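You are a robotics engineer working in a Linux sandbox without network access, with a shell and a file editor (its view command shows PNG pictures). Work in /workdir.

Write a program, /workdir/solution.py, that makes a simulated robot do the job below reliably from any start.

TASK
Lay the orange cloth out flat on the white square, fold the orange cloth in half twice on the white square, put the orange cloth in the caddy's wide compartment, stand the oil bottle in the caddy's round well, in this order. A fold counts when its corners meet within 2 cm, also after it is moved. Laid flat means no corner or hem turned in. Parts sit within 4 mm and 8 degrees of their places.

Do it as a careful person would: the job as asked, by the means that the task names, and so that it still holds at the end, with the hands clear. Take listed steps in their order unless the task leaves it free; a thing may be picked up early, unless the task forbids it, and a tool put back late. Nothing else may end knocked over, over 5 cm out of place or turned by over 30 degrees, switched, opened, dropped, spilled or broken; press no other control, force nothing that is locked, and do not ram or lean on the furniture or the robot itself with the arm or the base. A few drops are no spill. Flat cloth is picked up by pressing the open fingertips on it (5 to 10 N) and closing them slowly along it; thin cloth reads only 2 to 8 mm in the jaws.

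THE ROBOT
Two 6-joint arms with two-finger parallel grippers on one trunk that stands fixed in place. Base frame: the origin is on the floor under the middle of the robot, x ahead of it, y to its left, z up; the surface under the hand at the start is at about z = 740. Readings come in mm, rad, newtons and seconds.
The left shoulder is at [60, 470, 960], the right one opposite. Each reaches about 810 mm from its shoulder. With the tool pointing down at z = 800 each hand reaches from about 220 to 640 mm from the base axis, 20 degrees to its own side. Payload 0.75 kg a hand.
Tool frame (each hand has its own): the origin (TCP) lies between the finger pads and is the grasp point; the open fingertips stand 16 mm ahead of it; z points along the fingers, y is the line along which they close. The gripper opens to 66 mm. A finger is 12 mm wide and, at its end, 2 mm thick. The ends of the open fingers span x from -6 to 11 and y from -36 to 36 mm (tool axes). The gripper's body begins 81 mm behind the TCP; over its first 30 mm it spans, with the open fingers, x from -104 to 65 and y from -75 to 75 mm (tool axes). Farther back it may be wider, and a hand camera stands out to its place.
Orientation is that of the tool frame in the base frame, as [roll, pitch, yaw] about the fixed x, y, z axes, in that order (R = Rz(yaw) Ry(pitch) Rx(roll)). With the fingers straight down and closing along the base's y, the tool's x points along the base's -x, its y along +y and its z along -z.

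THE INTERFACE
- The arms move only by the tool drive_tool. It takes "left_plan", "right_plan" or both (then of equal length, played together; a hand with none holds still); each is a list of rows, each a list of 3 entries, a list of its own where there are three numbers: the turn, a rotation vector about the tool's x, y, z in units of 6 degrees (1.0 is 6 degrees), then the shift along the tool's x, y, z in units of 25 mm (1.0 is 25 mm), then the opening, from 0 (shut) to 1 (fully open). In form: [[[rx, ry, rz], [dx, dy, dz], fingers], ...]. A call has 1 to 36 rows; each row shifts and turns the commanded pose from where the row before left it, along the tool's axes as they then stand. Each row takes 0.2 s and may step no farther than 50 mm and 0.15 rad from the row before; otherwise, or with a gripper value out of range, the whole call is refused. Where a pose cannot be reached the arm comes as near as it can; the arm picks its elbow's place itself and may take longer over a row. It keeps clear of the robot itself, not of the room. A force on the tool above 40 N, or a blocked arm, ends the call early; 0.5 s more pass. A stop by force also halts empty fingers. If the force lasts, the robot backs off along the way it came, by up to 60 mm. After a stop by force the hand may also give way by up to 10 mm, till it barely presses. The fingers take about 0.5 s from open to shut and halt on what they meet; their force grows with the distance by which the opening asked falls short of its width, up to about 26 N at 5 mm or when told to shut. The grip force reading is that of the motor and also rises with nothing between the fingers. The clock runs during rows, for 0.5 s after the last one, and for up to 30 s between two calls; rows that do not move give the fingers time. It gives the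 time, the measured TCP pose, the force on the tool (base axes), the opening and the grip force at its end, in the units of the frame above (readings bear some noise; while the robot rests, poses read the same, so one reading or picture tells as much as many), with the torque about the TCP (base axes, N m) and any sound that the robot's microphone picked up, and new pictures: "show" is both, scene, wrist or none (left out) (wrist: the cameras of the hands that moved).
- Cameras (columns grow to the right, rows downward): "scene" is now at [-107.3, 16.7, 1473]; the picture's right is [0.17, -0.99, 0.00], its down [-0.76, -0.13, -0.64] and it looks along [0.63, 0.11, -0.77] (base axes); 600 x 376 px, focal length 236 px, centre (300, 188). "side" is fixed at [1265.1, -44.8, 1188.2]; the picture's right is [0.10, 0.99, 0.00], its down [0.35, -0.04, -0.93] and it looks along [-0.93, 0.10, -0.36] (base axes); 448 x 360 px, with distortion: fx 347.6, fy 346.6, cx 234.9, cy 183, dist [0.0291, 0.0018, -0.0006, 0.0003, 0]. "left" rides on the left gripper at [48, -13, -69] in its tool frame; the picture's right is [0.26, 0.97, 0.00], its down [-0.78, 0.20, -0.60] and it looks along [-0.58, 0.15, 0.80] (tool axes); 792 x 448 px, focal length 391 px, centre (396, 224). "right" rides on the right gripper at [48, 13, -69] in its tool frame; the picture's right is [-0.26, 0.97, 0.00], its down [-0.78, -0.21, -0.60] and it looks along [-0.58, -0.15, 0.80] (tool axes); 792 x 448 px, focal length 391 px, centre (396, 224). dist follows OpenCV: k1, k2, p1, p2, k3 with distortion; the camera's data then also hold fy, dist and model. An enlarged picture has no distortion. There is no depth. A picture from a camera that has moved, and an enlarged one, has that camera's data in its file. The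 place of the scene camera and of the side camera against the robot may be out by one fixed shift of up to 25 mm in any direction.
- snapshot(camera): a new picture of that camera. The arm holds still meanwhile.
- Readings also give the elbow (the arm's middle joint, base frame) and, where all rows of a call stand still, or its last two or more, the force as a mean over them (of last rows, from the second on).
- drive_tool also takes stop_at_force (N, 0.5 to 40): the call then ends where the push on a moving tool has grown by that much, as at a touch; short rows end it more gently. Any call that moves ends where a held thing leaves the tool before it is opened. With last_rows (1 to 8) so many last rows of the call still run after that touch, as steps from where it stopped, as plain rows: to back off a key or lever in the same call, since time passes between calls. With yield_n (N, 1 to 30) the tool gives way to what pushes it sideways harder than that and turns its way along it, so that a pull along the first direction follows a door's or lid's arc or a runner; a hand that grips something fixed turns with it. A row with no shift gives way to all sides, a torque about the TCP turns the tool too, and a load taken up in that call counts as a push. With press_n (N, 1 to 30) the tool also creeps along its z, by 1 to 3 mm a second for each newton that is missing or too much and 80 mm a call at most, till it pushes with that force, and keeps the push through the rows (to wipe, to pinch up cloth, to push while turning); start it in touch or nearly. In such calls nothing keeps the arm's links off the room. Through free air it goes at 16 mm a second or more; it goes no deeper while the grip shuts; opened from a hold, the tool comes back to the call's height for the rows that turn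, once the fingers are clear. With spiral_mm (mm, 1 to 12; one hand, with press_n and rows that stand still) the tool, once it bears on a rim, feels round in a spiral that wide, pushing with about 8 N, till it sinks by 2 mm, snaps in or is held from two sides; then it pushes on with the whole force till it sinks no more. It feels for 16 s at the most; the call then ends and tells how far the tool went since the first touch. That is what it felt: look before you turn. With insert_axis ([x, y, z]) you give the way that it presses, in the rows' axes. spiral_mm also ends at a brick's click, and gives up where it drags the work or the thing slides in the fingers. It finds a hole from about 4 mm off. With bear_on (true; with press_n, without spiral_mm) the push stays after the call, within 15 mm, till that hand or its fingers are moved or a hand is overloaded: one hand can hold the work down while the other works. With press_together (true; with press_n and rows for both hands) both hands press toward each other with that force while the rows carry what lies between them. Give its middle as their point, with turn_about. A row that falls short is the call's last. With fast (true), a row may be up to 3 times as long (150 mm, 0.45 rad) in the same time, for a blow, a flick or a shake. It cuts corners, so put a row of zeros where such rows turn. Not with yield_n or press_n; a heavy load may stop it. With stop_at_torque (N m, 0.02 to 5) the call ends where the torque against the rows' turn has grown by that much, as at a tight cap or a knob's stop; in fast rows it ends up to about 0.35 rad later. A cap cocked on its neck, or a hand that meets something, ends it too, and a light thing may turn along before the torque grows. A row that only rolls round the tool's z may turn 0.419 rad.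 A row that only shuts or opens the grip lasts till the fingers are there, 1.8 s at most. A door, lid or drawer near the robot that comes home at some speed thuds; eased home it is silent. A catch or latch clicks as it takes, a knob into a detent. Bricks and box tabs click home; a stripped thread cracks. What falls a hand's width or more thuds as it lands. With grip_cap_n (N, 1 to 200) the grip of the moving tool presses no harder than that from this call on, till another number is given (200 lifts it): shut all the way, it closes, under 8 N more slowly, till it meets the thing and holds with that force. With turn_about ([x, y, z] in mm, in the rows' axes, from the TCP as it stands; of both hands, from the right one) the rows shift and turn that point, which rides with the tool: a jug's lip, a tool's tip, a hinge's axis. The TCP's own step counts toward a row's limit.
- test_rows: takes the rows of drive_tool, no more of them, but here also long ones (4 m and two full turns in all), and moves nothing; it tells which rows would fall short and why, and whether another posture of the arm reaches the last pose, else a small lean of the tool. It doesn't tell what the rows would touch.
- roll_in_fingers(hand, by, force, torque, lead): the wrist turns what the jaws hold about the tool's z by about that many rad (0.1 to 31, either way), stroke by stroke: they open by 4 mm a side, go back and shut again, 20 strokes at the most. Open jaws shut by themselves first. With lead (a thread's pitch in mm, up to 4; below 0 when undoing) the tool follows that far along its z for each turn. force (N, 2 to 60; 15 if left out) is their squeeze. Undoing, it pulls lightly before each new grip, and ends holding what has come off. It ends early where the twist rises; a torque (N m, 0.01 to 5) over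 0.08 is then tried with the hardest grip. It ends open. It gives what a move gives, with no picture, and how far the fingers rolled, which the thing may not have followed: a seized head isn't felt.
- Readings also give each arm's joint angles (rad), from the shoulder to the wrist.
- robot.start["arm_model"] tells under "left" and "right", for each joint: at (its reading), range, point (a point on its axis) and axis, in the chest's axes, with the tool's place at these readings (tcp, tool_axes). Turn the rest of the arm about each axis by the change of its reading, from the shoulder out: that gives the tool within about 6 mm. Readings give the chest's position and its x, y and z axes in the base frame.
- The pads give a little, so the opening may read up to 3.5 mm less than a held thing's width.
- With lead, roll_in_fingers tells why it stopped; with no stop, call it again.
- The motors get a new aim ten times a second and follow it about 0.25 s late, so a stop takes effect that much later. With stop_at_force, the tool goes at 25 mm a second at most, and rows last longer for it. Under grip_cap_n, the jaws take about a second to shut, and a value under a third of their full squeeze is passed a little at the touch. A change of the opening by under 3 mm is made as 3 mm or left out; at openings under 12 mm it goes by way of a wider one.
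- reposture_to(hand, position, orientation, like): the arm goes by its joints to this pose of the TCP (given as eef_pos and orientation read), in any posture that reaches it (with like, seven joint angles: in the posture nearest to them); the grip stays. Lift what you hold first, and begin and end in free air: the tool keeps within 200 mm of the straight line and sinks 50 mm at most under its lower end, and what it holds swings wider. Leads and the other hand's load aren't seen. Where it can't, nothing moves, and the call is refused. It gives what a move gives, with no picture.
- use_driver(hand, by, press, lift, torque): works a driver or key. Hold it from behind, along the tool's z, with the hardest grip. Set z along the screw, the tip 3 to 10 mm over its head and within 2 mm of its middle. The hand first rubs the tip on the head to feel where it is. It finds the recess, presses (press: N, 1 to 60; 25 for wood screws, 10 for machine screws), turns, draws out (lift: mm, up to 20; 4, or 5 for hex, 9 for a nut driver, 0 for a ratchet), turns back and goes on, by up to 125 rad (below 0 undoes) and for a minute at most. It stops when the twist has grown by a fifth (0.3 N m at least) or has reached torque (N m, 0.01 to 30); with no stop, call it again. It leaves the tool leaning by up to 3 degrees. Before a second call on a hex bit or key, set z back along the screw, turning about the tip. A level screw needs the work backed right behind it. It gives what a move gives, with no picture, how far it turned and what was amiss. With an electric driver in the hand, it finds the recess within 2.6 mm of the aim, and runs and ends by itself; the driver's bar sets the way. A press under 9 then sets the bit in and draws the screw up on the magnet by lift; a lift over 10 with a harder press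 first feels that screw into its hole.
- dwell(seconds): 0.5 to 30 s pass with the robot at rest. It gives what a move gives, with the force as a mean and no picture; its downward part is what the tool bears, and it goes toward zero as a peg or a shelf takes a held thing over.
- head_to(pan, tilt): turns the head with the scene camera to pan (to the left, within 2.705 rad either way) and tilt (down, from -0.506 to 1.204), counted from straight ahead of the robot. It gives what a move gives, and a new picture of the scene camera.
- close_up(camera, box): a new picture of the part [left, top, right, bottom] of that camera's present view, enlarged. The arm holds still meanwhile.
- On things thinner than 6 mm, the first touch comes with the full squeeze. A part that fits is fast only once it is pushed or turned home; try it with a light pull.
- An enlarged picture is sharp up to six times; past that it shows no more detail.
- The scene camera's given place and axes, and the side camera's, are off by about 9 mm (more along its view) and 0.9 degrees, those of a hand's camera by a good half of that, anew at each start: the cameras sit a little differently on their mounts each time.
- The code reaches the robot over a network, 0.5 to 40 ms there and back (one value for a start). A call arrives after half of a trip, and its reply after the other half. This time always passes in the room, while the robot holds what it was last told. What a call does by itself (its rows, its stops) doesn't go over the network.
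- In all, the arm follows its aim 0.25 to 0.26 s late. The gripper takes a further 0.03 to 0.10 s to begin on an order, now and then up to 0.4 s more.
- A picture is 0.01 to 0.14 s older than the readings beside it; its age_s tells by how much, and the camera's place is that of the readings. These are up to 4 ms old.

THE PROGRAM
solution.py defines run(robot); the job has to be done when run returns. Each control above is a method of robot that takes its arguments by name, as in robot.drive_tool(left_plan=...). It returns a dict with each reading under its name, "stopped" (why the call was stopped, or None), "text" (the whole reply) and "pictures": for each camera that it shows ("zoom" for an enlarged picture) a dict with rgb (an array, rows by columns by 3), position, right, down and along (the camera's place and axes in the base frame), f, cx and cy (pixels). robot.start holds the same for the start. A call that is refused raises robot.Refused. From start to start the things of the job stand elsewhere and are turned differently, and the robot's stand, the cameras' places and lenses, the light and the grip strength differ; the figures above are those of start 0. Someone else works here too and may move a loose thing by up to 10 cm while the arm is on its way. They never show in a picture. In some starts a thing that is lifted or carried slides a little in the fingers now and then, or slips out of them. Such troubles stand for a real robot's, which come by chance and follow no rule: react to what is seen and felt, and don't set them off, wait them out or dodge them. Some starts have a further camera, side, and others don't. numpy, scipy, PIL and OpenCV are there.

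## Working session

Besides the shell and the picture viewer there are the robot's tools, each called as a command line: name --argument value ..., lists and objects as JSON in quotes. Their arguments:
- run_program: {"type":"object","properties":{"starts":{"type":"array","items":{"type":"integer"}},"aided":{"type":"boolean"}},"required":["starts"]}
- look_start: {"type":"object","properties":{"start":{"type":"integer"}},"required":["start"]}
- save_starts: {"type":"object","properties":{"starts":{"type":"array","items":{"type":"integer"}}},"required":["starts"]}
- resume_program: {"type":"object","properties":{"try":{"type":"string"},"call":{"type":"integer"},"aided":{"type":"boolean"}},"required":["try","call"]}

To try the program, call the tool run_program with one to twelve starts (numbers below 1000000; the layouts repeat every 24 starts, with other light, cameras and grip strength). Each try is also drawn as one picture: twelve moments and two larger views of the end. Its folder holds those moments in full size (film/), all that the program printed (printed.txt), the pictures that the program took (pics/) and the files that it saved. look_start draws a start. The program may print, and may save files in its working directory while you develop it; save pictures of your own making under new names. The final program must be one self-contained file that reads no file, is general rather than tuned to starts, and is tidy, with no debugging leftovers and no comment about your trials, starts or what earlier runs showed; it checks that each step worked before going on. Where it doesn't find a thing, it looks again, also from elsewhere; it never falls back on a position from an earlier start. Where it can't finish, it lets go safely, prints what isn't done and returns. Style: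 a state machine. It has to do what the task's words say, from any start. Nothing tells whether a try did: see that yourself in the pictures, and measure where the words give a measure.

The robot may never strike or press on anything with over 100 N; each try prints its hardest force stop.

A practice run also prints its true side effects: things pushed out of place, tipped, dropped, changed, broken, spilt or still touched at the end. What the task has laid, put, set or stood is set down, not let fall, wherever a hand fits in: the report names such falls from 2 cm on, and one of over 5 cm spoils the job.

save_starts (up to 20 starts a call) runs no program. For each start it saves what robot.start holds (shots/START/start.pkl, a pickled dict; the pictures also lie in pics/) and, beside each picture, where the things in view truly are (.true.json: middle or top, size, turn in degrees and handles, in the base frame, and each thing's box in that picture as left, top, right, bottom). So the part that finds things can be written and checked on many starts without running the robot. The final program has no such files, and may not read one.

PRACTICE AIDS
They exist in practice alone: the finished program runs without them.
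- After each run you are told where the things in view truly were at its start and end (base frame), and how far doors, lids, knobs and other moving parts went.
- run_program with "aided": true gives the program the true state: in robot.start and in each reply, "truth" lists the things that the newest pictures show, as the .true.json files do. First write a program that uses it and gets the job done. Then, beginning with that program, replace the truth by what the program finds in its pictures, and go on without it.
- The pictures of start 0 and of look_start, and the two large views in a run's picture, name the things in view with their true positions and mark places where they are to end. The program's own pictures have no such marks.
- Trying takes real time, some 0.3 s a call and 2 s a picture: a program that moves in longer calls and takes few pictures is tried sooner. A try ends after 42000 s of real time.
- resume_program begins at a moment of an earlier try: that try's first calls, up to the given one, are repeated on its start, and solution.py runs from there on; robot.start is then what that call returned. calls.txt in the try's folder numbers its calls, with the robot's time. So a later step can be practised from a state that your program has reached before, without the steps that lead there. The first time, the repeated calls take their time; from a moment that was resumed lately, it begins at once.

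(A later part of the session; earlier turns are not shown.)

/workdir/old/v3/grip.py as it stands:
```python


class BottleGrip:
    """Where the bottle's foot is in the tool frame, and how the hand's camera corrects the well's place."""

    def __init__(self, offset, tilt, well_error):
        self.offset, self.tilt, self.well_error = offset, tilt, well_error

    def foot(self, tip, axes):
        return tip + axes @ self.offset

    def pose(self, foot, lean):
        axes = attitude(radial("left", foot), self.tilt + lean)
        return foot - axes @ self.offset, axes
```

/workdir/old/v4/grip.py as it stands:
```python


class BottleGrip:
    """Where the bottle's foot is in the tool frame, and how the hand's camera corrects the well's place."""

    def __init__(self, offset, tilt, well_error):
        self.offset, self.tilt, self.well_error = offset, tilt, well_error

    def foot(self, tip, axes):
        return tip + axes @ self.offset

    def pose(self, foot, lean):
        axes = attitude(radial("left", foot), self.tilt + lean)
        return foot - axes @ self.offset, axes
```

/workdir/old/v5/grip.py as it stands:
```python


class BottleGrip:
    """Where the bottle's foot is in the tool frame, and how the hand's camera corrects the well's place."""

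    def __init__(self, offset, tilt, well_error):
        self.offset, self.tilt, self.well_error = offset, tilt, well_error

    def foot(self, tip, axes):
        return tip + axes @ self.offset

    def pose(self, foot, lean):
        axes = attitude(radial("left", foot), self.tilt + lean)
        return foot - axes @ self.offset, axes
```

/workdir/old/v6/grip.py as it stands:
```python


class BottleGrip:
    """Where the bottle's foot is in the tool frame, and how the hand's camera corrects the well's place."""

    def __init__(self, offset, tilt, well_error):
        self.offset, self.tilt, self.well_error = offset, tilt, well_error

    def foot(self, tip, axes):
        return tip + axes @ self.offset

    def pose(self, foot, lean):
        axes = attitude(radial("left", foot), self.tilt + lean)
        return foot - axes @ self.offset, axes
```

View /workdir/pics/m.png

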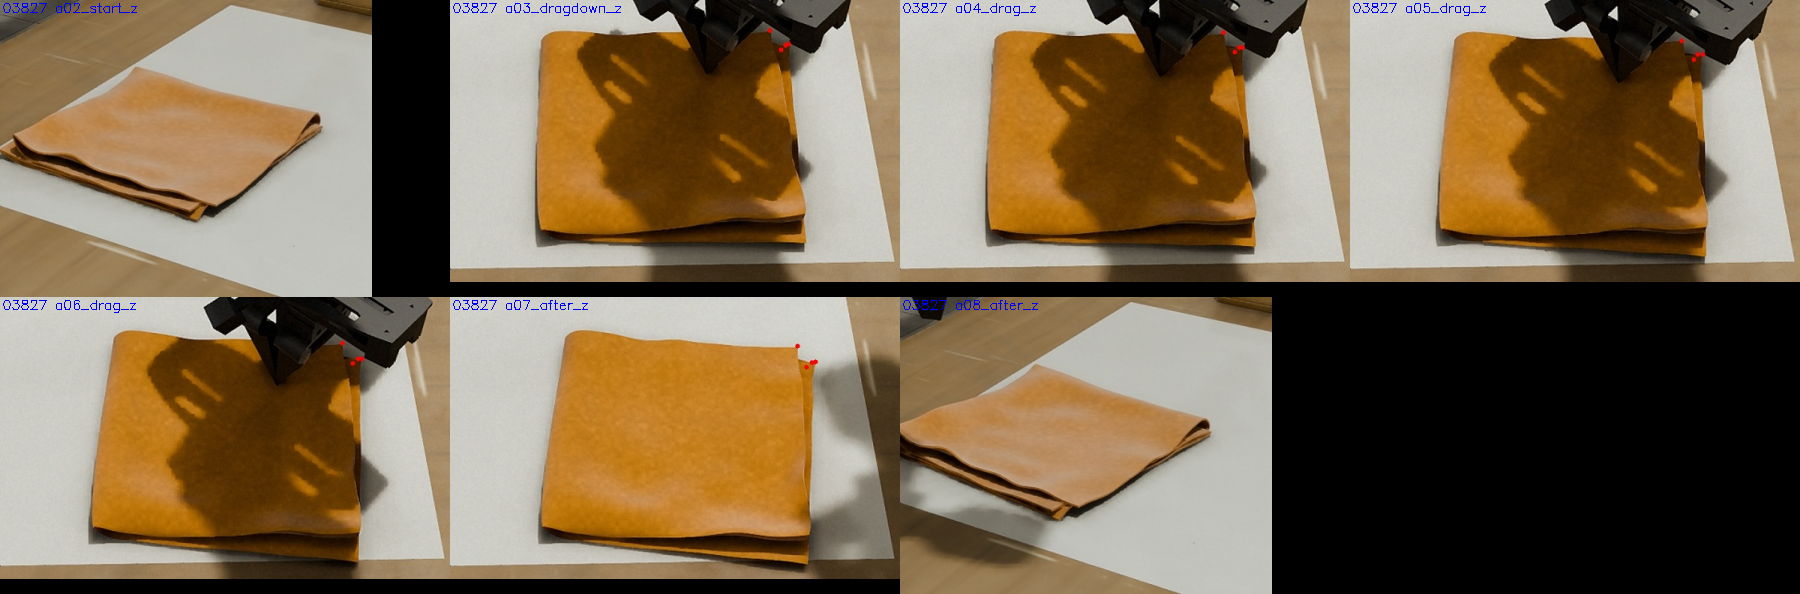

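```bash
cd /workdir; ls; ls src; wc -l src/{base,vision,cloth,things,handling,grip,job_look,job_flat,job_fold,job_bottle,exp_common,e4,r28,x1,x2,x3}.py; cat build.sh mk.sh
```

```text
__pycache__
an1.py
an10.py
an11.py
an12.py
an13.py
an14.py
an15.py
an16.py
an17.py
an2.py
an28.py
an29.py
an3.py
an30.py
an31.py
an32.py
an33.py
an34.py
an35.py
an36.py
an37.py
an38.py
an39.py
an4.py
an40.py
an41.py
an5.py
an6.py
an7.py
an8.py
an9.py
build.sh
cm.py
fm.sh
lib.py
mk.sh
mont.py
ms.sh
old
pics
pz.py
runs
seq.sh
shots
sl.sh
solution.py
src
start0
sur
t1.py
t2.py
tips.pkl
v.sh
vz.py
zs.sh
base.py
cloth.py
e1.py
e2.py
e3.py
e4.py
exp_common.py
grip.py
handling.py
job_bottle.py
job_flat.py
job_fold.py
job_look.py
r10.py
r11.py
r12.py
r13.py
r14.py
r15.py
r16.py
r17.py
r18.py
r19.py
r20.py
r21.py
r22.py
r23.py
r24.py
r25.py
r26.py
r27.py
r28.py
r29.py
r3.py
r30.py
r31.py
r32.py
r33.py
r4.py
r5.py
r6.py
r7.py
r8.py
r9.py
things.py
vision.py
x1.py
x2.py
x3.py
   328 src/base.py
   231 src/vision.py
   178 src/cloth.py
    79 src/things.py
   267 src/handling.py
    14 src/grip.py
   106 src/job_look.py
   222 src/job_flat.py
    85 src/job_fold.py
   111 src/job_bottle.py
    25 src/exp_common.py
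    93 src/e4.py
    21 src/r28.py
   141 src/x1.py
    11 src/x2.py
    49 src/x3.py
  1961 total
#!/bin/sh
cd /workdir; cat src/base.py src/vision.py src/cloth.py src/things.py src/handling.py src/grip.py src/job_look.py src/job_flat.py src/job_fold.py src/job_bottle.py src/exp_common.py src/e4.py "$@" > solution.py; python3 -m py_compile solution.py
#!/bin/sh
# mk.sh RUN_FOLDER src/rN.py : builds a resume program with that run's calibration
cd /workdir; echo "ST = $(grep -m1 STATE runs/$1/log.txt | cut -c7-)" > /tmp/st.py; shift; ./build.sh /tmp/st.py "$@"
```

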